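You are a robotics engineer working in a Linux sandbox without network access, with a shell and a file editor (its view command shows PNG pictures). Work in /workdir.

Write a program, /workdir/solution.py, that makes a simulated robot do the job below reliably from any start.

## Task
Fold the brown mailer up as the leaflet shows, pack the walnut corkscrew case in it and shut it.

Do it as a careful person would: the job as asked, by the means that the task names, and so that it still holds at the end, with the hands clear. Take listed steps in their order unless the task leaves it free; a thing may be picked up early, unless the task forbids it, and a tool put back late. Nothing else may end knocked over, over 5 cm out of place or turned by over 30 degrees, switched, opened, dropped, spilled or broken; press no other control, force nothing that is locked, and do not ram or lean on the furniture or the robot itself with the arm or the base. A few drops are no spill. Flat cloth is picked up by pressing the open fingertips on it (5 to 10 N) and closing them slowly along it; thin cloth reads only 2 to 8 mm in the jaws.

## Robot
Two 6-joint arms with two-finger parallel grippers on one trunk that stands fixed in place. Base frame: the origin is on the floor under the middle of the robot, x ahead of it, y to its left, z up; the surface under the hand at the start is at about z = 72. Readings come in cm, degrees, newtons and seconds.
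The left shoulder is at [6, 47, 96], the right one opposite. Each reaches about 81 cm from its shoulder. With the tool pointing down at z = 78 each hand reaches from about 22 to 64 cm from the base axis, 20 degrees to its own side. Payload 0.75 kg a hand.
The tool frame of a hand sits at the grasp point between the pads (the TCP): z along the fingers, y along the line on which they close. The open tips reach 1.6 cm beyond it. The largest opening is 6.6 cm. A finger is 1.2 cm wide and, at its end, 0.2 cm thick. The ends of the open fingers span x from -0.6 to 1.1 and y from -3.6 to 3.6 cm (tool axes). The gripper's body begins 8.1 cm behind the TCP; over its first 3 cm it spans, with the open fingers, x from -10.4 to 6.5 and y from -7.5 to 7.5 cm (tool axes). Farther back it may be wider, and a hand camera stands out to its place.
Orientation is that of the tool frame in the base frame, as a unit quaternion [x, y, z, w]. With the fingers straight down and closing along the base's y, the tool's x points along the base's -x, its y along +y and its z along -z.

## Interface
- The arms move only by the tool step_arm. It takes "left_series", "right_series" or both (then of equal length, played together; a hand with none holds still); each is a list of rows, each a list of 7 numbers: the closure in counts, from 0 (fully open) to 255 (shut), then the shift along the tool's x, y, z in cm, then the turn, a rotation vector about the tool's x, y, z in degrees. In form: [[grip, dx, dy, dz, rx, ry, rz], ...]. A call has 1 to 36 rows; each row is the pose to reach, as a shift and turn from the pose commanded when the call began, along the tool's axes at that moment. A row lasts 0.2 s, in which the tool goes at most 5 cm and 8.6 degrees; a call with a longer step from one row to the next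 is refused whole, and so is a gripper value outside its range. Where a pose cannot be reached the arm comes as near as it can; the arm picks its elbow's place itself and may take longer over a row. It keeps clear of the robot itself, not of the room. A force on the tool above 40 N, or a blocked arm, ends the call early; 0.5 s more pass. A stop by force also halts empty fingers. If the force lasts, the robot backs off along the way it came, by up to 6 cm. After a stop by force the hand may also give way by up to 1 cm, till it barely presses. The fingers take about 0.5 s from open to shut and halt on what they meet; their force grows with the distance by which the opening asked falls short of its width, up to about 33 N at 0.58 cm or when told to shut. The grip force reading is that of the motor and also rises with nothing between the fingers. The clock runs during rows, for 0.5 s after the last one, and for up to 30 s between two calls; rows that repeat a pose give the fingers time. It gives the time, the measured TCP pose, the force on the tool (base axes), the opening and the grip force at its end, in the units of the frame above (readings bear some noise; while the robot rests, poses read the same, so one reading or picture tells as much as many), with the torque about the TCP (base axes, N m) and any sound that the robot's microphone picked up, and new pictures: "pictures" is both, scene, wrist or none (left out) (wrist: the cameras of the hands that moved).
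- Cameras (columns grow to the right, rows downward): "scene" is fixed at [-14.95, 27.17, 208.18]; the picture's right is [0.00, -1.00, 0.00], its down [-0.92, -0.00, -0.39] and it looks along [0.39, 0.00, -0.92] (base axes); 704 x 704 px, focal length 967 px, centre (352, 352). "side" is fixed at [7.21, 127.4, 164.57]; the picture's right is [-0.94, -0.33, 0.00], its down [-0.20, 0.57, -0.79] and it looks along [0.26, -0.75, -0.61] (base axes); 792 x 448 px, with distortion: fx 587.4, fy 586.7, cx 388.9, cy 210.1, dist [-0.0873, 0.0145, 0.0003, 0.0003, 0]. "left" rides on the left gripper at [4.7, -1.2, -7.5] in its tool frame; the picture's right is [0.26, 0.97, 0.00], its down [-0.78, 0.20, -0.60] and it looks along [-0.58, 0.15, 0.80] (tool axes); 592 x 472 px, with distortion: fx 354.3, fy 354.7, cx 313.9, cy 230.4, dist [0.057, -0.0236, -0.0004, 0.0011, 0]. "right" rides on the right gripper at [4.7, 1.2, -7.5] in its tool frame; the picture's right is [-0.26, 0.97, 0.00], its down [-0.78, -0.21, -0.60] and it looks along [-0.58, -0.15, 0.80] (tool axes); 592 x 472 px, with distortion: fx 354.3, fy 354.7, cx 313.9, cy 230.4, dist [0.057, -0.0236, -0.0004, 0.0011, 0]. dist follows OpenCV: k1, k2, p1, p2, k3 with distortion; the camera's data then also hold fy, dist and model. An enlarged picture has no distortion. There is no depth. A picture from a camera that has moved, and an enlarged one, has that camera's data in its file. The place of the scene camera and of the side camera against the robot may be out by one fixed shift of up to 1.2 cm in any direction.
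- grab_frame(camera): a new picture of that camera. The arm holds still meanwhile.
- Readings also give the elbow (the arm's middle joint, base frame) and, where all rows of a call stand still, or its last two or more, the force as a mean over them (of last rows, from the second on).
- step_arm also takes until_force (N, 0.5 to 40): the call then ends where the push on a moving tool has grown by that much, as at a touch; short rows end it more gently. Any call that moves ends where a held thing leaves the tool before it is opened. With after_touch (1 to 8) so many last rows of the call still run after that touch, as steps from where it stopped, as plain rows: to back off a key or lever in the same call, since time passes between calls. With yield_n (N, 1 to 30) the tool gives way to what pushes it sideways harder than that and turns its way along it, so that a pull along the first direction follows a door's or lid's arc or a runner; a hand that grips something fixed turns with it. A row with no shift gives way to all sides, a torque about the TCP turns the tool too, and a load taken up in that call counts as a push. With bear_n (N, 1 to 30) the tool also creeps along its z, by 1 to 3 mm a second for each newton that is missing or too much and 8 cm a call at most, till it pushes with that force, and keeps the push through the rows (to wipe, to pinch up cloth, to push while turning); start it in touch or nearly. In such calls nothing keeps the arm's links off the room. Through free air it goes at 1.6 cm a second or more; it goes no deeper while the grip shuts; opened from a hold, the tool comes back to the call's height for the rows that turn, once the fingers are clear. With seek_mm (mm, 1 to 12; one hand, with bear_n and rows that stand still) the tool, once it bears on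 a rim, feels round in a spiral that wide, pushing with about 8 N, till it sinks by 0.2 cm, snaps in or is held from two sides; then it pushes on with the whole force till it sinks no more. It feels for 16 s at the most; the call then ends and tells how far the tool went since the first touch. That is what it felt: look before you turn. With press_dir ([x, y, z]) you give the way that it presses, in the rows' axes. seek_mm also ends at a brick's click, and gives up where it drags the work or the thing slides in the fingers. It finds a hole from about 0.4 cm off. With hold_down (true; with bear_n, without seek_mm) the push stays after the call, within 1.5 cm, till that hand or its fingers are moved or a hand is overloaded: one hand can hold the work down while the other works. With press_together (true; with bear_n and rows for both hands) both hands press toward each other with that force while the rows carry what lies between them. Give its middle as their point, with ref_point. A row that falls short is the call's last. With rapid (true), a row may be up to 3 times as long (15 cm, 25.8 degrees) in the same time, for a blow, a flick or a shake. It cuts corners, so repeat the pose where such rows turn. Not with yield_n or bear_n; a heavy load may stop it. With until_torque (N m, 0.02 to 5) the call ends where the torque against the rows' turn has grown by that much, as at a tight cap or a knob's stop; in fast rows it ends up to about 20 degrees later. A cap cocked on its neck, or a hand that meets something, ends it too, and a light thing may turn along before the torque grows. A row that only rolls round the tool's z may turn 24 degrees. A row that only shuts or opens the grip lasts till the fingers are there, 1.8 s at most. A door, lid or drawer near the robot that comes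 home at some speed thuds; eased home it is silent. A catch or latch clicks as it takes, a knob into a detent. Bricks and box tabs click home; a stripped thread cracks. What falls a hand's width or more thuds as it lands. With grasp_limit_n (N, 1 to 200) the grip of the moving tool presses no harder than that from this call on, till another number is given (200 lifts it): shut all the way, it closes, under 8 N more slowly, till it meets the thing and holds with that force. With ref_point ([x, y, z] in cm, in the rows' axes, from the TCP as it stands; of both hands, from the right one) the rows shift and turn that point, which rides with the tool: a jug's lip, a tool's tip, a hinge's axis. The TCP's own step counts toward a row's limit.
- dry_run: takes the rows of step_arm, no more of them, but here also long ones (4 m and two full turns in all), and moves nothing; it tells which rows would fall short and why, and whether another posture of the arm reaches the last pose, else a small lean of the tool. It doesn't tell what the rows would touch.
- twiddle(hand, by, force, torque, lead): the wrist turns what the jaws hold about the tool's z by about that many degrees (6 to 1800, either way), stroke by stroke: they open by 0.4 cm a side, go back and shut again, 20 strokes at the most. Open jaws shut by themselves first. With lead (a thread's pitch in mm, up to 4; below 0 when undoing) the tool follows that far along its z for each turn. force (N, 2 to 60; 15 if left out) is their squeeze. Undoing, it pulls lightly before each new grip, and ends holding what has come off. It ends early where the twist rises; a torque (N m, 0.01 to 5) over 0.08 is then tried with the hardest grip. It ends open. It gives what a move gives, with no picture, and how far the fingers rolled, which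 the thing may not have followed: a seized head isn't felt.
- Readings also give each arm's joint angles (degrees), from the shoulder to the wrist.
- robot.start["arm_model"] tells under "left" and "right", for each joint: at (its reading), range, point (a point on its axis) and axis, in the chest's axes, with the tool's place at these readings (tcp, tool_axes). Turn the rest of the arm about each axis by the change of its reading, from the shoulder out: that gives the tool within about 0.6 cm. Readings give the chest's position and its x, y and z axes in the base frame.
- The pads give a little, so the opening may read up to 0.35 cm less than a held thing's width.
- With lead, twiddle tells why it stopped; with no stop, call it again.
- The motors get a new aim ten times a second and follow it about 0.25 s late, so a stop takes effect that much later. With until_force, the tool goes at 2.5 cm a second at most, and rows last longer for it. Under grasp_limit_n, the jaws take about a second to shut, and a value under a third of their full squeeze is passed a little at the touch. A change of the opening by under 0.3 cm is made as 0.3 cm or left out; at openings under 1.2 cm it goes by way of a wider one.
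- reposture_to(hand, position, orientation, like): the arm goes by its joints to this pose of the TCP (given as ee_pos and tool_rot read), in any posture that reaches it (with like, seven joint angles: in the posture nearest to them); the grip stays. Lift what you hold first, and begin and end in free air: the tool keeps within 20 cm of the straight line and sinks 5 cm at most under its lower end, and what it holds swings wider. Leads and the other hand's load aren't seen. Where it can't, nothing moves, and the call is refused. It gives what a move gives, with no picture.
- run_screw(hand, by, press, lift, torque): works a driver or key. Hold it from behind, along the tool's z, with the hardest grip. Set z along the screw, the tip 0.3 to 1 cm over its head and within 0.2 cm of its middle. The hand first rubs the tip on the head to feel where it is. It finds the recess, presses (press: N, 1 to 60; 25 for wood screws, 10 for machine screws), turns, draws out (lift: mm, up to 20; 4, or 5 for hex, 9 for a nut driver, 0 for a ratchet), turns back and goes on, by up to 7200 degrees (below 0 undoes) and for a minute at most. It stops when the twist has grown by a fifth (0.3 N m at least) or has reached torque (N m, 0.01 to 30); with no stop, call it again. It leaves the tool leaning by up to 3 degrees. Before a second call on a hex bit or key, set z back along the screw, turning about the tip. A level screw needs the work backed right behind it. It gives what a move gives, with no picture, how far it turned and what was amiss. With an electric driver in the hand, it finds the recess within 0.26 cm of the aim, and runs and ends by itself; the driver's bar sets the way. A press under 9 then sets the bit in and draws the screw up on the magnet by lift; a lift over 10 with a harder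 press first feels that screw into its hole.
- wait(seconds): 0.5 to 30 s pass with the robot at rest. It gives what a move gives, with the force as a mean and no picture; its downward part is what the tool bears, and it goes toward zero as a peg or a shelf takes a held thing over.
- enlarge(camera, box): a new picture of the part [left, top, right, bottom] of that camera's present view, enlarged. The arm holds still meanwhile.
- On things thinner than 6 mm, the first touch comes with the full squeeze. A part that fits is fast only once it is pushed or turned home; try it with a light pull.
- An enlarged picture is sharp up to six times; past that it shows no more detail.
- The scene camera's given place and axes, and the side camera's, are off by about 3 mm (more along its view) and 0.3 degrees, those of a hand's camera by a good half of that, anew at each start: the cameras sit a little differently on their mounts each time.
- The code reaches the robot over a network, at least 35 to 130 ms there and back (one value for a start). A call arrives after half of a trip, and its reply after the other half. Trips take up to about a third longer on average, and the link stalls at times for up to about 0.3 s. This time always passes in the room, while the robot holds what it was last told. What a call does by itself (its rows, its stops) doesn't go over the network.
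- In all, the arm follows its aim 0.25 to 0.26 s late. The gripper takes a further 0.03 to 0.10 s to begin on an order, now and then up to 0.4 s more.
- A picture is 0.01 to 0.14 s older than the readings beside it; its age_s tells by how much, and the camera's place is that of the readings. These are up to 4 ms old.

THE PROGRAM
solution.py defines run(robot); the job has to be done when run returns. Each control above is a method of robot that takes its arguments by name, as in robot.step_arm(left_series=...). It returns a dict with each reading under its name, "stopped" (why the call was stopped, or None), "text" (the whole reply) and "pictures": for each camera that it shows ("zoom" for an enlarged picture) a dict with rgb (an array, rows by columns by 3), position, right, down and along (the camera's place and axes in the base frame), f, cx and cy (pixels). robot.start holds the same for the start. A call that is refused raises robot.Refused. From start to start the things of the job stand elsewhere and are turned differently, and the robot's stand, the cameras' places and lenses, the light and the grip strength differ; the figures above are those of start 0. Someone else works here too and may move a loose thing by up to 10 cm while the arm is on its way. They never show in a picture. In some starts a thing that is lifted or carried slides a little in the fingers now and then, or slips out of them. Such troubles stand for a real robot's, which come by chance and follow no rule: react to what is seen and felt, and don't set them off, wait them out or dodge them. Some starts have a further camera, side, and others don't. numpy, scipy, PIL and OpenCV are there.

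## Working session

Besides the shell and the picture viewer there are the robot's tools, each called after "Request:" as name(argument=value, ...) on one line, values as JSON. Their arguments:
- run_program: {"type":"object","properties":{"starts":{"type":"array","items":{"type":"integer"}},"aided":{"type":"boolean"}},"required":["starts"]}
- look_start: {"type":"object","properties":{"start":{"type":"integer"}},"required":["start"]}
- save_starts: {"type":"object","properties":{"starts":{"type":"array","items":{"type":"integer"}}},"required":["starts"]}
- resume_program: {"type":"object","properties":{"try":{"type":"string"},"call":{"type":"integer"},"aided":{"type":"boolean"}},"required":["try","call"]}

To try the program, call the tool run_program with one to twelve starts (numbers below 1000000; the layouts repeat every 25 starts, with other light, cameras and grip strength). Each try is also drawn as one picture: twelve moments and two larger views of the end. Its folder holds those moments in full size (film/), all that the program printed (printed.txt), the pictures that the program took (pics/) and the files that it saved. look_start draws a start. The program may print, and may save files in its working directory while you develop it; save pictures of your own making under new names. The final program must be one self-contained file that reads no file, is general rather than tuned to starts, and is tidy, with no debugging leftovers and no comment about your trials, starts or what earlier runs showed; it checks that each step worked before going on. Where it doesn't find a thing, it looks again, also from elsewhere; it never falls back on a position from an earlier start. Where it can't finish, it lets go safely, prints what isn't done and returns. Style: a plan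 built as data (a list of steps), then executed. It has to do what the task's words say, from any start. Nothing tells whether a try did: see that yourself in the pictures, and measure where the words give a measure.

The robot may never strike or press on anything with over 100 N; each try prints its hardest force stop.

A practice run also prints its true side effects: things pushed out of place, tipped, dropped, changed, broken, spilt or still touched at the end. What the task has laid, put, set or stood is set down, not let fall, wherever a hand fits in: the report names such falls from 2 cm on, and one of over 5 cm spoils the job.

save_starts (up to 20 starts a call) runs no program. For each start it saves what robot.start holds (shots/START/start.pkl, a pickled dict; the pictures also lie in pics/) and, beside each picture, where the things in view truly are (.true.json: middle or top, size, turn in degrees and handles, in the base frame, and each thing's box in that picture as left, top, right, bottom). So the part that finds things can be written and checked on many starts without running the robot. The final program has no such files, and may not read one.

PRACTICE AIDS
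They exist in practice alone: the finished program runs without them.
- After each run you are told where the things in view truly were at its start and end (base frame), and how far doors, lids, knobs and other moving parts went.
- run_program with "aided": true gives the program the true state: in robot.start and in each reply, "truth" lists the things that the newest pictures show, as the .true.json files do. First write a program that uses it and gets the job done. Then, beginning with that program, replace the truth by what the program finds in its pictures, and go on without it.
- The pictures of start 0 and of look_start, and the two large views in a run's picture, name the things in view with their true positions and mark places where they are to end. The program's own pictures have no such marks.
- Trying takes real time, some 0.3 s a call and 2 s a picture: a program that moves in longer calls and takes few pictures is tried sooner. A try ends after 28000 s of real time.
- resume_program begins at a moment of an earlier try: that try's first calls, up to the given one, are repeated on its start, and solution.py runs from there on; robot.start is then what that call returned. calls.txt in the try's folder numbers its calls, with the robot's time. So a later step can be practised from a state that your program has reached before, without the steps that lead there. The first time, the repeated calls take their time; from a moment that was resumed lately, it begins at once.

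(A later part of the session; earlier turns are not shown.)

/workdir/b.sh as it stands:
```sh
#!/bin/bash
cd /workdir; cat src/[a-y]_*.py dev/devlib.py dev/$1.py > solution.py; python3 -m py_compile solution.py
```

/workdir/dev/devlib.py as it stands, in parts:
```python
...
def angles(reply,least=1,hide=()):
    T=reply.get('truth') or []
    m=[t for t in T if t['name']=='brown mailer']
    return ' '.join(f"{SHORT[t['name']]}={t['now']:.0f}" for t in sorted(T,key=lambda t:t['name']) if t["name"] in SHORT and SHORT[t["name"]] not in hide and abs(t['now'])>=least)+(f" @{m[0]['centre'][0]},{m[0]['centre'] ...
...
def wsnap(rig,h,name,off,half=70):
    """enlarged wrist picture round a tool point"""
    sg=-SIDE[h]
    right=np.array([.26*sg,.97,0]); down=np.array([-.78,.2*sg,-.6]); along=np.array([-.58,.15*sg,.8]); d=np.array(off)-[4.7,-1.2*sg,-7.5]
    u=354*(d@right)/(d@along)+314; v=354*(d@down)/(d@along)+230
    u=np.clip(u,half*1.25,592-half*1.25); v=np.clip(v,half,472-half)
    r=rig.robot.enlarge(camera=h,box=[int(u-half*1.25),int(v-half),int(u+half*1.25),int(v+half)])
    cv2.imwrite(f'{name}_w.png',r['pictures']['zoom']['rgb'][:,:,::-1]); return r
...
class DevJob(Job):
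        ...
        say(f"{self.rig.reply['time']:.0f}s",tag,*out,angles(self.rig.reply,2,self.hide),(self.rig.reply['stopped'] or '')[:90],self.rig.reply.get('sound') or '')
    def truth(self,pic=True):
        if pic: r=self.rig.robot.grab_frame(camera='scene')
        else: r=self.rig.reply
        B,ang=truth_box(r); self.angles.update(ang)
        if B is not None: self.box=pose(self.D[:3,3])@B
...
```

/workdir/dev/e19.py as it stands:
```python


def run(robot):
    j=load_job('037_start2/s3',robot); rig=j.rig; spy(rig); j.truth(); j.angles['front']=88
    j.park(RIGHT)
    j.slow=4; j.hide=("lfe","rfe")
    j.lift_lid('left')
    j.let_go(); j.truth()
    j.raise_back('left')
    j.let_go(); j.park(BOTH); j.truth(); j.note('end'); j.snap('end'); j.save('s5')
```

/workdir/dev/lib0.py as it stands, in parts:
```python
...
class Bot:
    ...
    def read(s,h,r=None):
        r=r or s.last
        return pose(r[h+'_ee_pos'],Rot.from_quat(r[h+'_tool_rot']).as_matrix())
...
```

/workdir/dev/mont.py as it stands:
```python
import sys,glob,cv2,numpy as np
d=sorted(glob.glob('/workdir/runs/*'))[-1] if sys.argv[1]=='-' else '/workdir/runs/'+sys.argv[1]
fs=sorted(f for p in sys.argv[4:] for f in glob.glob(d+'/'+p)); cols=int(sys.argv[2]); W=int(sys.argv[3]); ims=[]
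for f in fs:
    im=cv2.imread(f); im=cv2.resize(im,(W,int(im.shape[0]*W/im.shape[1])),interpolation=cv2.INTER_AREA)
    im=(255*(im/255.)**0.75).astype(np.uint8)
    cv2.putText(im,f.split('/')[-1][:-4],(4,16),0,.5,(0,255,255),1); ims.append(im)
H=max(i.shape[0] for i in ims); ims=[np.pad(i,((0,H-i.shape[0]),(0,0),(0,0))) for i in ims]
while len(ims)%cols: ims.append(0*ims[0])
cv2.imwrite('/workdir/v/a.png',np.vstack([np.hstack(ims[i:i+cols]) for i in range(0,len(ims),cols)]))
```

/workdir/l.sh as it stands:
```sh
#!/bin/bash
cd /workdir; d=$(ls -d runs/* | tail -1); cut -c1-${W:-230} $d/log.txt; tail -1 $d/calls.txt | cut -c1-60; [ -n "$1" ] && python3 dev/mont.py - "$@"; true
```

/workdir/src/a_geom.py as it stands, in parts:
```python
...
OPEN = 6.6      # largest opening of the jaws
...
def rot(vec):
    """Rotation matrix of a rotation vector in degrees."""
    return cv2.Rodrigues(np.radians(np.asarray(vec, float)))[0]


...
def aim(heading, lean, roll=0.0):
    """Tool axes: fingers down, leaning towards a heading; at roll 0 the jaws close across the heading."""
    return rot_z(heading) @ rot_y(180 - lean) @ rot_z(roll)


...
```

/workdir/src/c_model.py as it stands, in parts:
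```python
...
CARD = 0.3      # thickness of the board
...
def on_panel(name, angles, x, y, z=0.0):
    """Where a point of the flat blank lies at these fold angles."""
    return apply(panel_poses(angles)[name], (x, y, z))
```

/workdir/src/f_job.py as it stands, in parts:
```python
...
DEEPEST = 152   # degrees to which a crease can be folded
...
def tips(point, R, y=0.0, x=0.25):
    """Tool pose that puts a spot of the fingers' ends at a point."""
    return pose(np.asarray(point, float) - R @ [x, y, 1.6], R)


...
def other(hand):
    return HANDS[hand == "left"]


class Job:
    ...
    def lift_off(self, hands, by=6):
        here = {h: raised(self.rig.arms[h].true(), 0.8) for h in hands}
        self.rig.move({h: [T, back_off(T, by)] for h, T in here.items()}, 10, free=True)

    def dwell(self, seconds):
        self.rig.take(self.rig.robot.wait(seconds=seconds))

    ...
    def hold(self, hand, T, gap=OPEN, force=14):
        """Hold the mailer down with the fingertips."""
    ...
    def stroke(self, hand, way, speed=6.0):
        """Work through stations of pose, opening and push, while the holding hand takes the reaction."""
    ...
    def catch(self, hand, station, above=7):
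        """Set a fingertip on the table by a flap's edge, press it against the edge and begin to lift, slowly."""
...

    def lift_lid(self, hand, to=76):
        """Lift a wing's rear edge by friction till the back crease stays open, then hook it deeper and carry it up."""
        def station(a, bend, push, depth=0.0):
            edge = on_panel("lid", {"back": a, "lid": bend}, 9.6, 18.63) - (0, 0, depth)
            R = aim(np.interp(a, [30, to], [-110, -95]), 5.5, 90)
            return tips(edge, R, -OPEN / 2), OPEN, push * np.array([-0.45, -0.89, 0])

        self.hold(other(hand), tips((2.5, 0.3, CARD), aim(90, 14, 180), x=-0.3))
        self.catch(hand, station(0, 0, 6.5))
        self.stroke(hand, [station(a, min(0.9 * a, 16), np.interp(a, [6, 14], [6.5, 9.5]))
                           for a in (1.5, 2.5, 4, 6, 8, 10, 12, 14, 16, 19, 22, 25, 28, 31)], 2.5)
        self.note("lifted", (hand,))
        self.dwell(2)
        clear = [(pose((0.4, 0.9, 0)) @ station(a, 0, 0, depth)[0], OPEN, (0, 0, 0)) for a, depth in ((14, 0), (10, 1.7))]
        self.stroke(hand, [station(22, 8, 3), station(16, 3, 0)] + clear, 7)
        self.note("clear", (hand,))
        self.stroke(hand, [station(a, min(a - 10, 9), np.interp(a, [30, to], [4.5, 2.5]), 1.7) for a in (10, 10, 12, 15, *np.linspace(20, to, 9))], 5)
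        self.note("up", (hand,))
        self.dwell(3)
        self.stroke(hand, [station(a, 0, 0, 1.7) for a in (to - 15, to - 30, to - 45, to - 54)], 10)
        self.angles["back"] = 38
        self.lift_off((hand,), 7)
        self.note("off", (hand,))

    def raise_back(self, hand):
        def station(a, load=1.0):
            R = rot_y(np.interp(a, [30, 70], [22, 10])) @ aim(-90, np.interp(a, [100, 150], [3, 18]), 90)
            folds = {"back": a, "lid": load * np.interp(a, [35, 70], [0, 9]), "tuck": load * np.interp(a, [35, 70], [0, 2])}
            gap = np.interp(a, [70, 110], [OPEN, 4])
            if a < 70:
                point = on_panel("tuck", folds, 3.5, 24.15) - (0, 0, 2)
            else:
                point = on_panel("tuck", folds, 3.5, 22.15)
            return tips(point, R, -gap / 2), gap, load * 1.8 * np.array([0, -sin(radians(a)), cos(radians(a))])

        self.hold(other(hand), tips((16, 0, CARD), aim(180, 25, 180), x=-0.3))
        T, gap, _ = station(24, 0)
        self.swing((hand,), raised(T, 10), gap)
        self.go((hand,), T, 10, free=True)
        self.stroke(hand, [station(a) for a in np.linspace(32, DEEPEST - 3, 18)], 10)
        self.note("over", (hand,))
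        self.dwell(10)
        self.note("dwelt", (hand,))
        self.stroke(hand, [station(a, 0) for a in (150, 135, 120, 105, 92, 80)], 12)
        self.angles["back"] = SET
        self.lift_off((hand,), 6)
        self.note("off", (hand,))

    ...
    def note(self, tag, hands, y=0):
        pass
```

Request:
resume_program(try="037_start2", call=73, aided=true)

```text
start 2: the program ran to its end; ended at 237 s after 45 calls; force stops 0; side effects: none; picture: runs/043_start2/film.png
truly, at the start (base frame, cm): brown mailer middle [29.2, 1.5, 72.1], turned -78.0 degrees; walnut corkscrew case middle [58.2, -10.7, 73.4], turned 57.0 degrees; brown mailer inside top [29.6, 1.6, 72.3], turned -78.0 degrees; brown mailer right inner wall middle [32.7, -14.8, 72.1], turned to 0.0 degrees (shut 90.0, open 0.0); brown mailer right wall top middle [32.1, -12.2, 72.1], turned to 0.0 degrees (shut 90.0, open 0.0); brown mailer left lid wing middle [42.0, 13.9, 72.1], turned to 0.0 degrees (shut 90.0, open 0.0); brown mailer left back ear middle [34.2, 13.5, 72.1], turned to 0.0 degrees (shut 90.0, open 0.0); brown mailer right outer wall middle [31.6, -9.5, 72.1], turned to -0.0 degrees (shut 90.0, open 0.0); brown mailer right back ear middle [38.7, -7.4, 72.1], turned to 0.0 degrees (shut 90.0, open 0.0); brown mailer lid middle [43.8, 4.6, 72.1], turned to -0.0 degrees (shut 90.0, open 0.0); brown mailer back wall middle [36.6, 3.1, 72.1], turned to -0.0 degrees (shut 90.0, open 0.0); brown mailer tuck flap middle [50.7, 6.1, 72.1], turned to 0.0 degrees (shut 90.0, open 0.0); brown mailer left outer wall middle [26.9, 12.5, 72.1], turned to -0.0 degrees (shut 90.0, open 0.0); brown mailer right front ear middle [24.2, -10.5, 72.1], turned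 to -0.0 degrees (shut 90.0, open 0.0); brown mailer right lid wing middle [45.9, -4.5, 72.1], turned to 0.0 degrees (shut 90.0, open 0.0); brown mailer left wall top middle [26.3, 15.2, 72.1], turned to -0.0 degrees (shut 90.0, open 0.0)
truly, at the end (base frame, cm): brown mailer middle [34.6, 3.7, 72.1], turned -86.0 degrees; walnut corkscrew case middle [58.2, -10.7, 73.4], turned 57.0 degrees; brown mailer inside top [35.0, 3.8, 72.3], turned -86.0 degrees; brown mailer left lid wing middle [39.8, 13.5, 81.8], turned to 1.4 degrees (shut 90.0, open 0.0); brown mailer left inner wall middle [33.5, 20.3, 72.2], turned to -0.0 degrees (shut 90.0, open 0.0); brown mailer tuck flap middle [39.4, 4.0, 88.6], turned to 1.5 degrees (shut 90.0, open 0.0); brown mailer left front ear middle [28.1, 14.0, 74.4], turned to -15.9 degrees (shut 90.0, open 0.0); brown mailer left wall top middle [33.7, 17.7, 72.2], turned to 0.4 degrees (shut 90.0, open 0.0); brown mailer left back ear middle [39.7, 14.8, 74.3], turned to 0.4 degrees (shut 90.0, open 0.0); grooved oak batten middle [43.0, 59.0, 81.1], turned -90.0 degrees; brown mailer left outer wall middle [33.8, 15.0, 72.2], turned to 0.1 degrees (shut 90.0, open 0.0); brown mailer right lid wing middle [41.0, -5.3, 81.8], turned to 0.2 degrees (shut 90.0, open 0.0); brown mailer right inner wall middle [35.6, -12.9, 72.1], turned to 0.3 degrees (shut 90.0, open 0.0); brown mailer lid middle [40.4, 4.1, 81.7], turned to 25.3 degrees (shut 90.0, open 0.0); brown mailer right front ear middle [29.4, -7.2, 74.4], turned to -15.9 degrees (shut 90.0, open 0.0); brown mailer right wall top middle [35.5, -10.2, 72.2], turned to -0.3 degrees (shut 90.0, open 0.0)
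truly, parts that move: brown mailer right inner wall turns from 90 (shut) to 0 (open) degrees: 0 at the start, 0 to 0.8 on the way, 0.3 at the end; brown mailer right wall top turns from 90 (shut) to 0 (open) degrees: 0 at the start, -0.6 to 0.4 on the way, -0.3 at the end; brown mailer left lid wing turns from 90 (shut) to 0 (open) degrees: 0 at the start, -0.8 to 10.5 on the way, 1.4 at the end; brown mailer left back ear turns from 90 (shut) to 0 (open) degrees: 0 at the start, 0 to 0.4 on the way, 0.4 at the end; brown mailer right outer wall turns from 90 (shut) to 0 (open) degrees: -0 at the start, -0.2 to 0.6 on the way, 0 at the end; brown mailer right back ear turns from 90 (shut) to 0 (open) degrees: 0 at the start, 0 to 0.4 on the way, 0.4 at the end; brown mailer lid turns from 90 (shut) to 0 (open) degrees: -0 at the start, -0 to 49.3 on the way, 25.3 at the end; brown mailer back wall turns from 90 (shut) to 0 (open) degrees: -0 at the start, -0 to 124.3 on the way, 72.7 at the end
```

```bash
cd /workdir; ./l.sh
```

```text
149s held R miss(-0.1 -0.1 -0.1) g6.6 F17 F=88 @34.8,4.1 -86 t0  
155s k0 L miss(-0.2 -0.1 0.1) g6.6 F8 H(-0.1 -0.2 -0.1) F20 F=88 @34.7,4.1 -86 t0  
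156s k4 L miss(-0.1 -0.1 0.4) g6.6 F13 H(-0.1 -0.2 -0.1) F20 F=88 @34.7,4.1 -86 t0  
157s k8 L miss(-0.1 -0.1 0.3) g6.6 F11 H(-0.0 -0.2 -0.1) F20 F=88 @34.7,4.1 -86 t0  
159s k0 L miss(-0.1 -0.1 0.0) g6.6 F26 H(-0.1 -0.2 -0.1) F21 B=5 F=88 lw=4 lid=5 @34.7,4.1 -86 t0  
161s k4 L miss(-0.1 -0.2 0.2) g6.6 F26 H(-0.1 -0.1 -0.1) F20 B=12 F=88 lw=10 lid=14 @34.7,4.1 -86 t0  
164s k8 L miss(3.8 -4.5 -0.2) g6.6 F22 H(-0.1 0.0 -0.1) F18 F=88 lid=7 @34.9,4.1 -86 t0  
165s k12 L miss(3.3 -4.2 -0.2) g6.6 F22 H(-0.1 0.0 -0.1) F17 F=88 lid=7 @34.9,4.1 -86 t0  
165s lifted L miss(3.3 -4.2 -0.2) g6.6 F22 H(-0.1 0.0 -0.1) F17 F=88 lid=7 @34.9,4.1 -86 t0  
171s clear L miss(0.0 0.1 0.0) g6.6 F19 H(-0.1 -0.0 -0.1) F16 F=88 lid=7 @34.8,4.0 -86 t0  
173s k0 L miss(0.0 -0.0 0.1) g6.6 F24 H(-0.0 -0.1 -0.1) F17 B=2 F=88 lw=4 lid=19 @34.8,4.0 -86 t0  
175s k4 L miss(0.1 -0.3 -0.2) g6.6 F23 H(-0.0 -0.1 -0.1) F16 B=14 F=88 lw=10 lid=44 @34.8,4.0 -86 t0  
177s k8 L miss(0.3 -0.3 -0.3) g6.6 F19 H(-0.0 -0.1 -0.1) F16 B=42 F=88 lw=8 lid=49 @34.8,4.0 -86 t0  
178s k12 L miss(0.3 -0.3 -0.2) g6.6 F19 H(0.0 -0.1 -0.1) F15 B=51 F=88 lw=6 lid=48 @34.8,4.0 -86 t0  
178s up L miss(0.3 -0.3 -0.2) g6.6 F19 H(0.0 -0.1 -0.1) F15 B=51 F=88 lw=6 lid=48 @34.8,4.0 -86 t0  
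186s off H(0.0 -0.1 -0.1) F15 B=21 F=88 lid=22 @34.8,4.0 -86 t0  
201s held R miss(0.2 0.0 -0.2) g6.6 F15 B=21 F=88 lid=22 @34.7,3.8 -86 t0  
207s k0 L miss(0.3 -0.5 0.0) g6.6 F22 H(0.2 0.0 -0.2) F17 B=33 F=88 lid=30 @34.7,3.8 -86 t0  
209s k4 L miss(0.1 -0.4 -0.1) g5.9 F21 H(0.2 0.0 -0.2) F17 B=56 F=88 lid=44 @34.7,3.8 -86 t0  
211s k8 L miss(-0.1 -0.4 -0.1) g4.1 F16 H(0.2 0.0 -0.2) F17 B=82 F=88 lid=46 @34.7,3.8 -86 t0  
212s k12 L miss(-0.1 -0.2 -0.2) g4.1 F5 H(0.2 0.0 -0.2) F16 B=108 F=88 lid=47 @34.7,3.8 -86 t0  
213s k16 L miss(-0.2 -0.2 -0.2) g4.1 F5 H(0.2 0.0 -0.2) F16 B=122 F=88 lid=46 @34.7,3.8 -86 t0  
213s over L miss(-0.2 -0.2 -0.2) g4.1 F5 H(0.2 0.0 -0.2) F16 B=122 F=88 lid=46 @34.7,3.8 -86 t0  
224s dwelt L miss(-0.3 -0.3 -0.4) g4.1 F4 H(0.2 0.0 -0.2) F14 B=124 F=88 lid=45 @34.7,3.8 -86 t0  
226s k0 L miss(-0.3 -0.1 -0.2) g4.4 F13 H(0.2 0.0 -0.2) F17 B=85 F=88 lid=28 @34.7,3.8 -86 t0  
228s k4 L miss(-0.3 -0.2 -0.2) g6.0 F15 H(0.2 0.0 -0.2) F17 B=73 F=88 lid=25 @34.7,3.8 -86 t0  
229s off H(0.2 0.0 -0.2) F16 B=73 F=88 lid=25 @34.7,3.8 -86 t0  
236s end R miss(32.3 -14.0 13.3) g6.6 F5 lid=25 @34.6,3.7 -86 t0  
saved s5 t 237.3
118 237.3 s wait
```

```bash
cd /workdir; python3 - <<'E'
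s=open('src/f_job.py').read()
a=s.index('    def lift_lid('); b=s.index('    def raise_back(')
s=s[:a]+'''    def lift_lid(self, hand, to=76):
        """Lift a wing's rear edge on one corner of a fingertip, roll the other corner in under it and carry it up."""
        def station(a, tilt, turn, load=1.0):
            edge = on_panel("lid", {"back": a, "lid": min(0.8 * a, 11) * load}, 9.0, 18.86)
            R = rot(tilt * np.array([0.34, 0.94, 0])) @ aim(np.interp(a, [25, to], [-110, -97]) + turn, 10, 90)
            push = np.interp(a, [10, 16, 30, to], [6.5, 5, 4, 2.3]) * np.array([-0.4, -0.92, 0])
            return tips(edge - (0, 0, np.interp(a, [35, to], [0, 1.5])), R, -OPEN / 2, -0.3), OPEN, load * push

        self.hold(other(hand), tips((2.5, 0.3, CARD), aim(90, 14, 180), x=-0.3))
        self.catch(hand, station(0, -2, 14))
        self.stroke(hand, [station(a, -2, 14) for a in (1.5, 2.5, 4, 6)], 2.5)
        self.note("lifted", (hand,))
        self.stroke(hand, [station(7, 14, 14), station(8, 30, 14), station(8, 30, -6)], 2.5)
        self.note("rolled", (hand,))
        self.stroke(hand, [station(a, 30, -6) for a in (10, 12, 15, 18, 22, 26, 30)], 3)
        self.note("past", (hand,))
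        self.stroke(hand, [station(a, np.interp(a, [30, 60], [30, 12]), -4) for a in np.linspace(30, to, 8)[1:]], 6)
        self.note("up", (hand,))
        self.dwell(3)
        self.stroke(hand, [station(a, 12, 0, 0) for a in (to - 15, to - 30, to - 45, to - 54)], 10)
        self.angles["back"] = 38
        self.lift_off((hand,), 7)
        self.note("off", (hand,))

'''+s[b:]
open('src/f_job.py','w').write(s)
s=open('dev/devlib.py').read()
s=s.replace("    def truth(self,pic=True):","        if tag in self.pics: self.n+=1; wsnap(self.rig,hands[0],f'{self.n:02d}{tag}',self.pics[tag],45)\n    pics={}\n    def truth(self,pic=True):")
open('dev/devlib.py','w').write(s)
E
sed -i 's/j.slow=4;/j.slow=4; j.pics=dict.fromkeys(("lifted","rolled","past","up"),(.25,3.3,1.2));/' dev/e19.py; ./b.sh e19; python3 dev/fake.py | tail -10
```

```text
held    r[ 63  56  67 -11  53 -113] low=5.9 plat=4.8 card=2.1(front) fing=1.2(front)
FAILED the left hand cannot reach [51.2 14.1 74.2]Traceback (most recent call last):
  File "/workdir/dev/fake.py", line 62, in stroke
    INS.append(1); _stroke(j,hand,way,*a,**k); INS.clear()
                   ~~~~~~~^^^^^^^^^^^^^^^^^^^
  File "/workdir/solution.py", line 691, in stroke
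    ways = {hand: [self.rig.arms[hand].loaded(self.world(hand, T), F) for (T, _, _), F in zip(way, pushes)]}
                   ~~~~~~~~~~~~~~~~~~~~~~~~~~^^^^^^^^^^^^^^^^^^^^^^^^
  File "/workdir/solution.py", line 150, in loaded
    q = self.reach(T)
  File "/workdir/solution.py", line 186, in reach
    raise Failed(f"the {self.hand} hand cannot reach {np.round(T[:3, 3], 1)}")
solution.Failed: the left hand cannot reach [51.2 14.1 74.2]
```

```bash
cd /workdir; sed -i 's/\[-110, -97\]) + turn, 10, 90)/[-110, -97]) + turn, 5.5 + 0.2 * tilt, 90)/; s/station(0, -2, 14)/station(0, 0, 14)/; s/station(a, -2, 14)/station(a, 0, 14)/' src/f_job.py; ./b.sh e19; python3 dev/fake.py | tail -10
```

```text
held    r[ 63  56  67 -11  53 -113] low=5.9 plat=4.8 card=2.1(front) fing=1.2(front)
lifted  l[ 38 58 53  6 76 -53] hh=4.3 low=5.9 plat=5.3 fing=0.2(left wing) Hcard=2.7
rolled  l[ 30 46 84 44 46 -75] hh=5.2 low=6.0 fing=0.1(left wing) Hcard=2.7
past    l[ 30 37 90 41 47 -71] low=5.9 fing=0.1(left wing) Hcard=2.7
up      l[ 42 26 94 13 57 -49] hh=3.1 low=5.9 plat=5.8 HH=2.7 card=4.2 fing=0.0(left wing) Hcard=1.6(lid)
off     l[ 31 39 69 13 69 -48] hh=3.5 low=5.9 plat=5.3 HH=4.7 card=4.9 fing=0.2(left wing) Hcard=2.7
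held    r[ 40 38 109 48 27 85] low=3.8 plat=4.4 card=2.9 fing=1.5(front)
over    l[ 58 30 100 24 56 -53] low=3.8 plat=3.9 card=2.4(tuck) fing=0.1(lid) Hcard=1.6(right wing)
off     l[ 45 29 66  7 82 -50] low=3.8 plat=5.8 card=5.9 fing=2.0(lid) Hcard=1.6(right wing)
end     r[ 32 -18 112  2 85  1] low=4.6 card=4.0 fing=3.3
```

Request:
resume_program(try="037_start2", call=73, aided=true)

```text
start 2: the program ran to its end; ended at 229 s after 45 calls; force stops 0; side effects: none; picture: runs/044_start2/film.png
truly, at the start (base frame, cm): brown mailer middle [29.2, 1.5, 72.1], turned -78.0 degrees; walnut corkscrew case middle [58.2, -10.7, 73.4], turned 57.0 degrees; brown mailer inside top [29.6, 1.6, 72.3], turned -78.0 degrees; brown mailer right inner wall middle [32.7, -14.8, 72.1], turned to 0.0 degrees (shut 90.0, open 0.0); brown mailer right wall top middle [32.1, -12.2, 72.1], turned to 0.0 degrees (shut 90.0, open 0.0); brown mailer left lid wing middle [42.0, 13.9, 72.1], turned to 0.0 degrees (shut 90.0, open 0.0); brown mailer left back ear middle [34.2, 13.5, 72.1], turned to 0.0 degrees (shut 90.0, open 0.0); brown mailer right outer wall middle [31.6, -9.5, 72.1], turned to -0.0 degrees (shut 90.0, open 0.0); brown mailer right back ear middle [38.7, -7.4, 72.1], turned to 0.0 degrees (shut 90.0, open 0.0); brown mailer lid middle [43.8, 4.6, 72.1], turned to -0.0 degrees (shut 90.0, open 0.0); brown mailer back wall middle [36.6, 3.1, 72.1], turned to -0.0 degrees (shut 90.0, open 0.0); brown mailer tuck flap middle [50.7, 6.1, 72.1], turned to 0.0 degrees (shut 90.0, open 0.0); brown mailer left outer wall middle [26.9, 12.5, 72.1], turned to -0.0 degrees (shut 90.0, open 0.0); brown mailer right front ear middle [24.2,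 -10.5, 72.1], turned to -0.0 degrees (shut 90.0, open 0.0); brown mailer right lid wing middle [45.9, -4.5, 72.1], turned to 0.0 degrees (shut 90.0, open 0.0); brown mailer left wall top middle [26.3, 15.2, 72.1], turned to -0.0 degrees (shut 90.0, open 0.0)
truly, at the end (base frame, cm): brown mailer middle [34.6, 3.8, 72.2], turned -86.0 degrees; walnut corkscrew case middle [58.2, -10.7, 73.4], turned 57.0 degrees; brown mailer inside top [35.0, 3.9, 72.3], turned -86.0 degrees; brown mailer left lid wing middle [39.3, 13.6, 82.0], turned to 1.4 degrees (shut 90.0, open 0.0); brown mailer left inner wall middle [33.4, 20.4, 72.2], turned to -0.0 degrees (shut 90.0, open 0.0); brown mailer tuck flap middle [39.4, 4.2, 88.9], turned to 1.5 degrees (shut 90.0, open 0.0); brown mailer left front ear middle [28.0, 14.0, 74.4], turned to -15.9 degrees (shut 90.0, open 0.0); brown mailer left wall top middle [33.6, 17.8, 72.2], turned to 0.4 degrees (shut 90.0, open 0.0); brown mailer left back ear middle [39.3, 14.9, 74.4], turned to -1.0 degrees (shut 90.0, open 0.0); grooved oak batten middle [43.0, 59.0, 81.1], turned -90.0 degrees; brown mailer left outer wall middle [33.8, 15.1, 72.2], turned to 0.1 degrees (shut 90.0, open 0.0); brown mailer right lid wing middle [40.6, -5.2, 82.0], turned to 0.2 degrees (shut 90.0, open 0.0); brown mailer right inner wall middle [35.7, -12.7, 72.1], turned to 0.5 degrees (shut 90.0, open 0.0); brown mailer lid middle [40.0, 4.2, 81.9], turned to 11.9 degrees (shut 90.0, open 0.0); brown mailer right front ear middle [29.5, -7.2, 74.4], turned to -15.9 degrees (shut 90.0, open 0.0); brown mailer right wall top middle [35.5, -10.1, 72.2], turned to -0.6 degrees (shut 90.0, open 0.0)
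truly, parts that move: brown mailer right inner wall turns from 90 (shut) to 0 (open) degrees: 0 at the start, 0 to 0.7 on the way, 0.5 at the end; brown mailer right wall top turns from 90 (shut) to 0 (open) degrees: 0 at the start, -0.6 to 0.4 on the way, -0.6 at the end; brown mailer left lid wing turns from 90 (shut) to 0 (open) degrees: 0 at the start, 0 to 8.2 on the way, 1.4 at the end; brown mailer left back ear turns from 90 (shut) to 0 (open) degrees: 0 at the start, -1.1 to 0.4 on the way, -1 at the end; brown mailer right outer wall turns from 90 (shut) to 0 (open) degrees: -0 at the start, -0.1 to 0.5 on the way, 0 at the end; brown mailer right back ear turns from 90 (shut) to 0 (open) degrees: 0 at the start, -6.4 to 0.4 on the way, -1 at the end; brown mailer lid turns from 90 (shut) to 0 (open) degrees: -0 at the start, -1 to 25 on the way, 11.9 at the end; brown mailer back wall turns from 90 (shut) to 0 (open) degrees: -0 at the start, -0 to 138.9 on the way, 82.2 at the end
```

```bash
cd /workdir; ./l.sh 4 330 '*_w.png'
```

```text
149s held R miss(-0.0 -0.2 -0.1) g6.6 F15 F=88 @34.8,4.1 -86 t0  
155s k0 L miss(-0.1 -0.2 0.1) g6.6 F20 H(-0.0 -0.2 -0.1) F21 F=88 @34.7,4.1 -86 t0  
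157s k4 L miss(-0.1 -0.2 0.4) g6.6 F10 H(-0.0 -0.2 -0.1) F21 F=88 @34.7,4.1 -86 t0  
158s k8 L miss(-0.1 -0.2 0.2) g6.6 F12 H(-0.0 -0.2 -0.1) F20 F=88 @34.7,4.1 -86 t0  
159s lifted L miss(-0.1 -0.2 -0.0) g6.6 F28 H(-0.0 -0.2 -0.1) F21 B=5 F=88 lid=5 @34.7,4.1 -86 t0  
162s rolled L miss(-0.1 -0.2 0.0) g6.6 F21 H(-0.0 -0.2 -0.1) F20 B=7 F=88 lw=3 lid=7 @34.7,4.1 -86 t0  
164s k0 L miss(-0.1 -0.2 0.0) g6.6 F18 H(-0.0 -0.2 -0.1) F19 B=16 F=88 lw=8 lid=13 @34.7,4.1 -86 t0  
166s k4 L miss(-0.1 -0.3 -0.0) g6.6 F14 H(-0.0 -0.2 -0.1) F16 B=28 F=88 lw=8 lid=13 @34.7,4.1 -86 t0  
166s past L miss(-0.1 -0.3 -0.0) g6.6 F14 H(-0.0 -0.2 -0.1) F16 B=28 F=88 lw=8 lid=13 @34.7,4.1 -86 t0  
169s k0 L miss(0.1 -0.2 0.0) g6.6 F10 H(-0.0 -0.2 -0.1) F17 B=55 F=88 lw=8 lid=12 @34.7,4.1 -86 t0  
170s k4 L miss(0.2 -0.2 0.1) g6.6 F15 H(-0.0 -0.2 -0.1) F18 B=76 F=88 lw=7 lid=10 @34.7,4.1 -86 t0  
170s up L miss(0.2 -0.2 0.1) g6.6 F15 H(-0.0 -0.2 -0.1) F18 B=76 F=88 lw=7 lid=10 @34.7,4.1 -86 t0  
178s off H(0.0 -0.3 -0.1) F15 B=39 F=88 @34.7,4.0 -86 t0  
194s held R miss(0.2 0.1 -0.2) g6.6 F18 B=38 F=88 @34.6,3.9 -86 t0  
199s k0 L miss(0.2 -0.4 0.1) g6.6 F22 H(0.2 0.0 -0.2) F20 B=54 F=88 lid=3 @34.6,3.9 -86 t0  
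201s k4 L miss(0.1 -0.4 -0.1) g5.9 F14 H(0.2 0.0 -0.2) F19 B=83 F=88 lid=8 @34.6,3.9 -86 t0  
203s k8 L miss(0.0 -0.3 -0.2) g4.2 F17 H(0.2 0.0 -0.2) F19 B=110 F=88 lid=8 @34.6,3.9 -86 t0  
204s k12 L miss(-0.1 -0.3 -0.2) g3.9 F5 H(0.2 0.0 -0.2) F18 B=135 F=88 lid=11 @34.6,3.9 -86 t0  
205s k16 L miss(-0.2 0.1 -0.1) g3.9 F7 H(0.2 0.0 -0.2) F18 B=138 F=88 lid=25 rbe=-3 tuck=2 @34.6,3.9 -86 t0  
205s over L miss(-0.2 0.1 -0.1) g3.9 F7 H(0.2 0.0 -0.2) F18 B=138 F=88 lid=25 rbe=-3 tuck=2 @34.6,3.9 -86 t0  
216s dwelt L miss(-0.2 -0.1 -0.4) g3.9 F4 H(0.2 0.0 -0.2) F19 B=139 F=88 lid=25 rbe=-6 tuck=2 @34.6,3.9 -86 t0  
218s k0 L miss(-0.2 0.0 -0.2) g4.2 F13 H(0.2 0.0 -0.2) F19 B=96 F=88 lid=13 @34.6,3.9 -86 t0  
220s k4 L miss(-0.3 0.0 -0.2) g6.0 F14 H(0.2 0.0 -0.2) F18 B=82 F=88 lid=12 @34.6,3.9 -86 t0  
221s off H(0.2 0.0 -0.2) F19 B=82 F=88 lid=12 @34.6,3.9 -86 t0  
228s end R miss(32.5 -14.1 13.3) g6.6 F6 lid=12 @34.6,3.8 -86 t0  
saved s5 t 228.9
118 228.9 s wait
```

View /workdir/v/a.png

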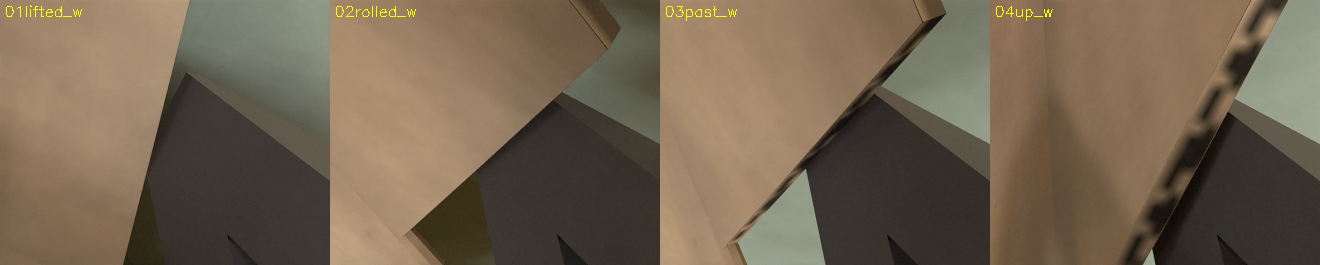

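```bash
cd /workdir; python3 - <<'E'
s=open('src/f_job.py').read()
s=s.replace('''np.linspace(32, DEEPEST - 3, 18)], 10)
        self.note("over", (hand,))
        self.dwell(10)
        self.note("dwelt", (hand,))
        self.stroke(hand, [station(a, 0) for a in (150, 135, 120, 105, 92, 80)], 12)
''','''np.linspace(32, 140, 18)], 10)
        for rep in range(3):
            self.note("over", (hand,))
            self.dwell(25)
            self.note("dwelt", (hand,))
            self.stroke(hand, [station(a, 0) for a in (135, 120, 105, 92, 80)], 12)
            self.note("free", (hand,))
            self.dwell(5)
            self.note("free", (hand,))
            if rep < 2: self.stroke(hand, [station(a) for a in (90, 105, 120, 130, 140)], 10)
''')
open('src/f_job.py','w').write(s)
E
sed -i 's/j.slow=4; j.pics=[^;]*;//; s/^     j.hide/    j.hide/' dev/e19.py; cat dev/e19.py; ./b.sh e19; python3 dev/fake.py | tail -1
```

```text
def run(robot):
    j=load_job('037_start2/s3',robot); rig=j.rig; spy(rig); j.truth(); j.angles['front']=88
    j.park(RIGHT)
    j.hide=("lfe","rfe")
    j.lift_lid('left')
    j.let_go(); j.truth()
    j.raise_back('left')
    j.let_go(); j.park(BOTH); j.truth(); j.note('end'); j.snap('end'); j.save('s5')
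end     r[ 32 -18 112  2 85  1] low=4.6 card=4.0 fing=3.3
```

Request:
resume_program(try="037_start2", call=73, aided=true)

```text
start 2: the program ran to its end; ended at 315 s after 41 calls; force stops 0; side effects: none; picture: runs/045_start2/film.png
truly, at the start (base frame, cm): brown mailer middle [29.2, 1.5, 72.1], turned -78.0 degrees; walnut corkscrew case middle [58.2, -10.7, 73.4], turned 57.0 degrees; brown mailer inside top [29.6, 1.6, 72.3], turned -78.0 degrees; brown mailer right inner wall middle [32.7, -14.8, 72.1], turned to 0.0 degrees (shut 90.0, open 0.0); brown mailer right wall top middle [32.1, -12.2, 72.1], turned to 0.0 degrees (shut 90.0, open 0.0); brown mailer left lid wing middle [42.0, 13.9, 72.1], turned to 0.0 degrees (shut 90.0, open 0.0); brown mailer left back ear middle [34.2, 13.5, 72.1], turned to 0.0 degrees (shut 90.0, open 0.0); brown mailer right outer wall middle [31.6, -9.5, 72.1], turned to -0.0 degrees (shut 90.0, open 0.0); brown mailer right back ear middle [38.7, -7.4, 72.1], turned to 0.0 degrees (shut 90.0, open 0.0); brown mailer lid middle [43.8, 4.6, 72.1], turned to -0.0 degrees (shut 90.0, open 0.0); brown mailer back wall middle [36.6, 3.1, 72.1], turned to -0.0 degrees (shut 90.0, open 0.0); brown mailer tuck flap middle [50.7, 6.1, 72.1], turned to 0.0 degrees (shut 90.0, open 0.0); brown mailer left outer wall middle [26.9, 12.5, 72.1], turned to -0.0 degrees (shut 90.0, open 0.0); brown mailer right front ear middle [24.2, -10.5, 72.1], turned to -0.0 degrees (shut 90.0, open 0.0); brown mailer right lid wing middle [45.9, -4.5, 72.1], turned to 0.0 degrees (shut 90.0, open 0.0); brown mailer left wall top middle [26.3, 15.2, 72.1], turned to -0.0 degrees (shut 90.0, open 0.0)
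truly, at the end (base frame, cm): brown mailer middle [34.6, 3.9, 72.2], turned -86.0 degrees; walnut corkscrew case middle [58.2, -10.7, 73.4], turned 57.0 degrees; brown mailer inside top [35.0, 4.0, 72.3], turned -86.0 degrees; brown mailer left lid wing middle [40.3, 13.8, 82.0], turned to 1.3 degrees (shut 90.0, open 0.0); brown mailer left inner wall middle [33.4, 20.5, 72.2], turned to -0.0 degrees (shut 90.0, open 0.0); brown mailer left front ear middle [28.0, 14.1, 74.4], turned to -15.8 degrees (shut 90.0, open 0.0); brown mailer tuck flap middle [41.8, 4.4, 88.8], turned to 1.5 degrees (shut 90.0, open 0.0); brown mailer left wall top middle [33.6, 17.9, 72.2], turned to 0.4 degrees (shut 90.0, open 0.0); brown mailer left back ear middle [39.3, 15.0, 74.4], turned to -1.0 degrees (shut 90.0, open 0.0); brown mailer left outer wall middle [33.8, 15.1, 72.2], turned to 0.0 degrees (shut 90.0, open 0.0); grooved oak batten middle [43.0, 59.0, 81.1], turned -90.0 degrees; brown mailer right lid wing middle [41.7, -5.0, 82.0], turned to 0.1 degrees (shut 90.0, open 0.0); brown mailer right inner wall middle [35.8, -12.7, 72.1], turned to 0.4 degrees (shut 90.0, open 0.0); brown mailer lid middle [41.0, 4.4, 81.9], turned to 1.4 degrees (shut 90.0, open 0.0); brown mailer right front ear middle [29.5, -7.1, 74.4], turned to -15.8 degrees (shut 90.0, open 0.0); brown mailer right wall top middle [35.6, -10.0, 72.2], turned to -0.5 degrees (shut 90.0, open 0.0)
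truly, parts that move: brown mailer right inner wall turns from 90 (shut) to 0 (open) degrees: 0 at the start, 0 to 0.7 on the way, 0.4 at the end; brown mailer right wall top turns from 90 (shut) to 0 (open) degrees: 0 at the start, -0.6 to 0.4 on the way, -0.5 at the end; brown mailer left lid wing turns from 90 (shut) to 0 (open) degrees: 0 at the start, 0 to 8.3 on the way, 1.3 at the end; brown mailer left back ear turns from 90 (shut) to 0 (open) degrees: 0 at the start, -1.1 to 0.4 on the way, -1 at the end; brown mailer right outer wall turns from 90 (shut) to 0 (open) degrees: -0 at the start, -0.1 to 0.3 on the way, 0 at the end; brown mailer right back ear turns from 90 (shut) to 0 (open) degrees: 0 at the start, -6.8 to 0.4 on the way, -1 at the end; brown mailer lid turns from 90 (shut) to 0 (open) degrees: -0 at the start, -1.2 to 14.7 on the way, 1.4 at the end; brown mailer back wall turns from 90 (shut) to 0 (open) degrees: -0 at the start, -0 to 139.3 on the way, 81.8 at the end
```

```bash
cd /workdir; ./l.sh
```

```text
149s held R miss(-0.1 -0.1 -0.1) g6.6 F17 F=88 @34.8,4.1 -86 t0  
158s lifted L miss(-0.1 -0.2 0.1) g6.6 F26 H(-0.0 -0.2 -0.1) F19 B=6 F=88 lw=2 lid=5 @34.7,4.1 -86 t0  
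160s rolled L miss(-0.1 -0.2 0.2) g6.6 F18 H(-0.0 -0.2 -0.1) F20 B=8 F=88 lw=3 lid=8 @34.7,4.1 -86 t0  
164s past L miss(-0.0 -0.3 0.2) g6.6 F19 H(-0.0 -0.2 -0.1) F18 B=29 F=88 lw=8 lid=13 @34.7,4.1 -86 t0  
167s up L miss(0.2 -0.2 0.1) g6.6 F15 H(-0.0 -0.2 -0.1) F17 B=76 F=88 lw=8 lid=10 @34.7,4.1 -86 t0  
175s off H(-0.0 -0.2 -0.1) F15 B=39 F=88 @34.7,4.1 -86 t0  
190s held R miss(0.2 -0.1 -0.1) g6.6 F16 B=38 F=88 @34.7,4.0 -86 t0  
198s over L miss(0.0 -0.0 -0.1) g4.1 F7 H(0.2 -0.1 -0.2) F18 B=137 F=88 lid=15 @34.7,4.0 -86 t0  
224s dwelt L miss(-0.1 -0.3 -0.4) g4.1 F4 H(0.2 -0.1 -0.1) F18 B=139 F=88 lid=13 rbe=-7 @34.7,4.0 -86 t0  
226s free L miss(-0.1 0.1 -0.0) g6.0 F16 H(0.2 -0.1 -0.1) F19 B=82 F=88 @34.7,4.0 -86 t0  
232s free L miss(-0.0 0.2 0.0) g6.0 F11 H(0.2 -0.1 -0.2) F19 B=82 F=88 @34.7,4.0 -86 t0  
235s over L miss(-0.0 -0.0 -0.1) g4.0 F7 H(0.2 -0.0 -0.2) F20 B=137 F=88 lid=14 rbe=-2 @34.7,4.0 -86 t0  
261s dwelt L miss(-0.1 -0.2 -0.5) g4.0 F2 H(0.2 -0.0 -0.1) F19 B=139 F=88 lid=13 rbe=-7 @34.7,4.0 -86 t0  
263s free L miss(-0.2 0.1 -0.1) g6.0 F15 H(0.2 -0.1 -0.1) F17 B=82 F=88 @34.7,4.0 -86 t0  
269s free L miss(-0.1 0.1 -0.0) g6.0 F12 H(0.2 -0.1 -0.1) F17 B=82 F=88 @34.7,4.0 -86 t0  
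272s over L miss(-0.0 0.0 -0.1) g4.0 F6 H(0.2 -0.1 -0.2) F19 B=137 F=88 lid=13 rbe=-2 @34.7,4.0 -86 t0  
297s dwelt L miss(-0.1 -0.2 -0.4) g4.0 F3 H(0.2 -0.0 -0.1) F18 B=139 F=88 lid=13 rbe=-7 @34.7,4.0 -86 t0  
300s free L miss(-0.1 0.1 0.1) g6.0 F15 H(0.2 -0.1 -0.1) F17 B=82 F=88 @34.7,4.0 -86 t0  
306s free L miss(-0.0 0.2 0.1) g6.0 F12 H(0.2 -0.1 -0.1) F18 B=82 F=88 @34.7,4.0 -86 t0  
307s off H(0.2 -0.1 -0.1) F17 B=82 F=88 @34.7,4.0 -86 t0  
314s end R miss(32.5 -14.1 13.3) g6.6 F5  @34.6,3.9 -86 t0  
saved s5 t 315.0
114 315.0 s wait
```

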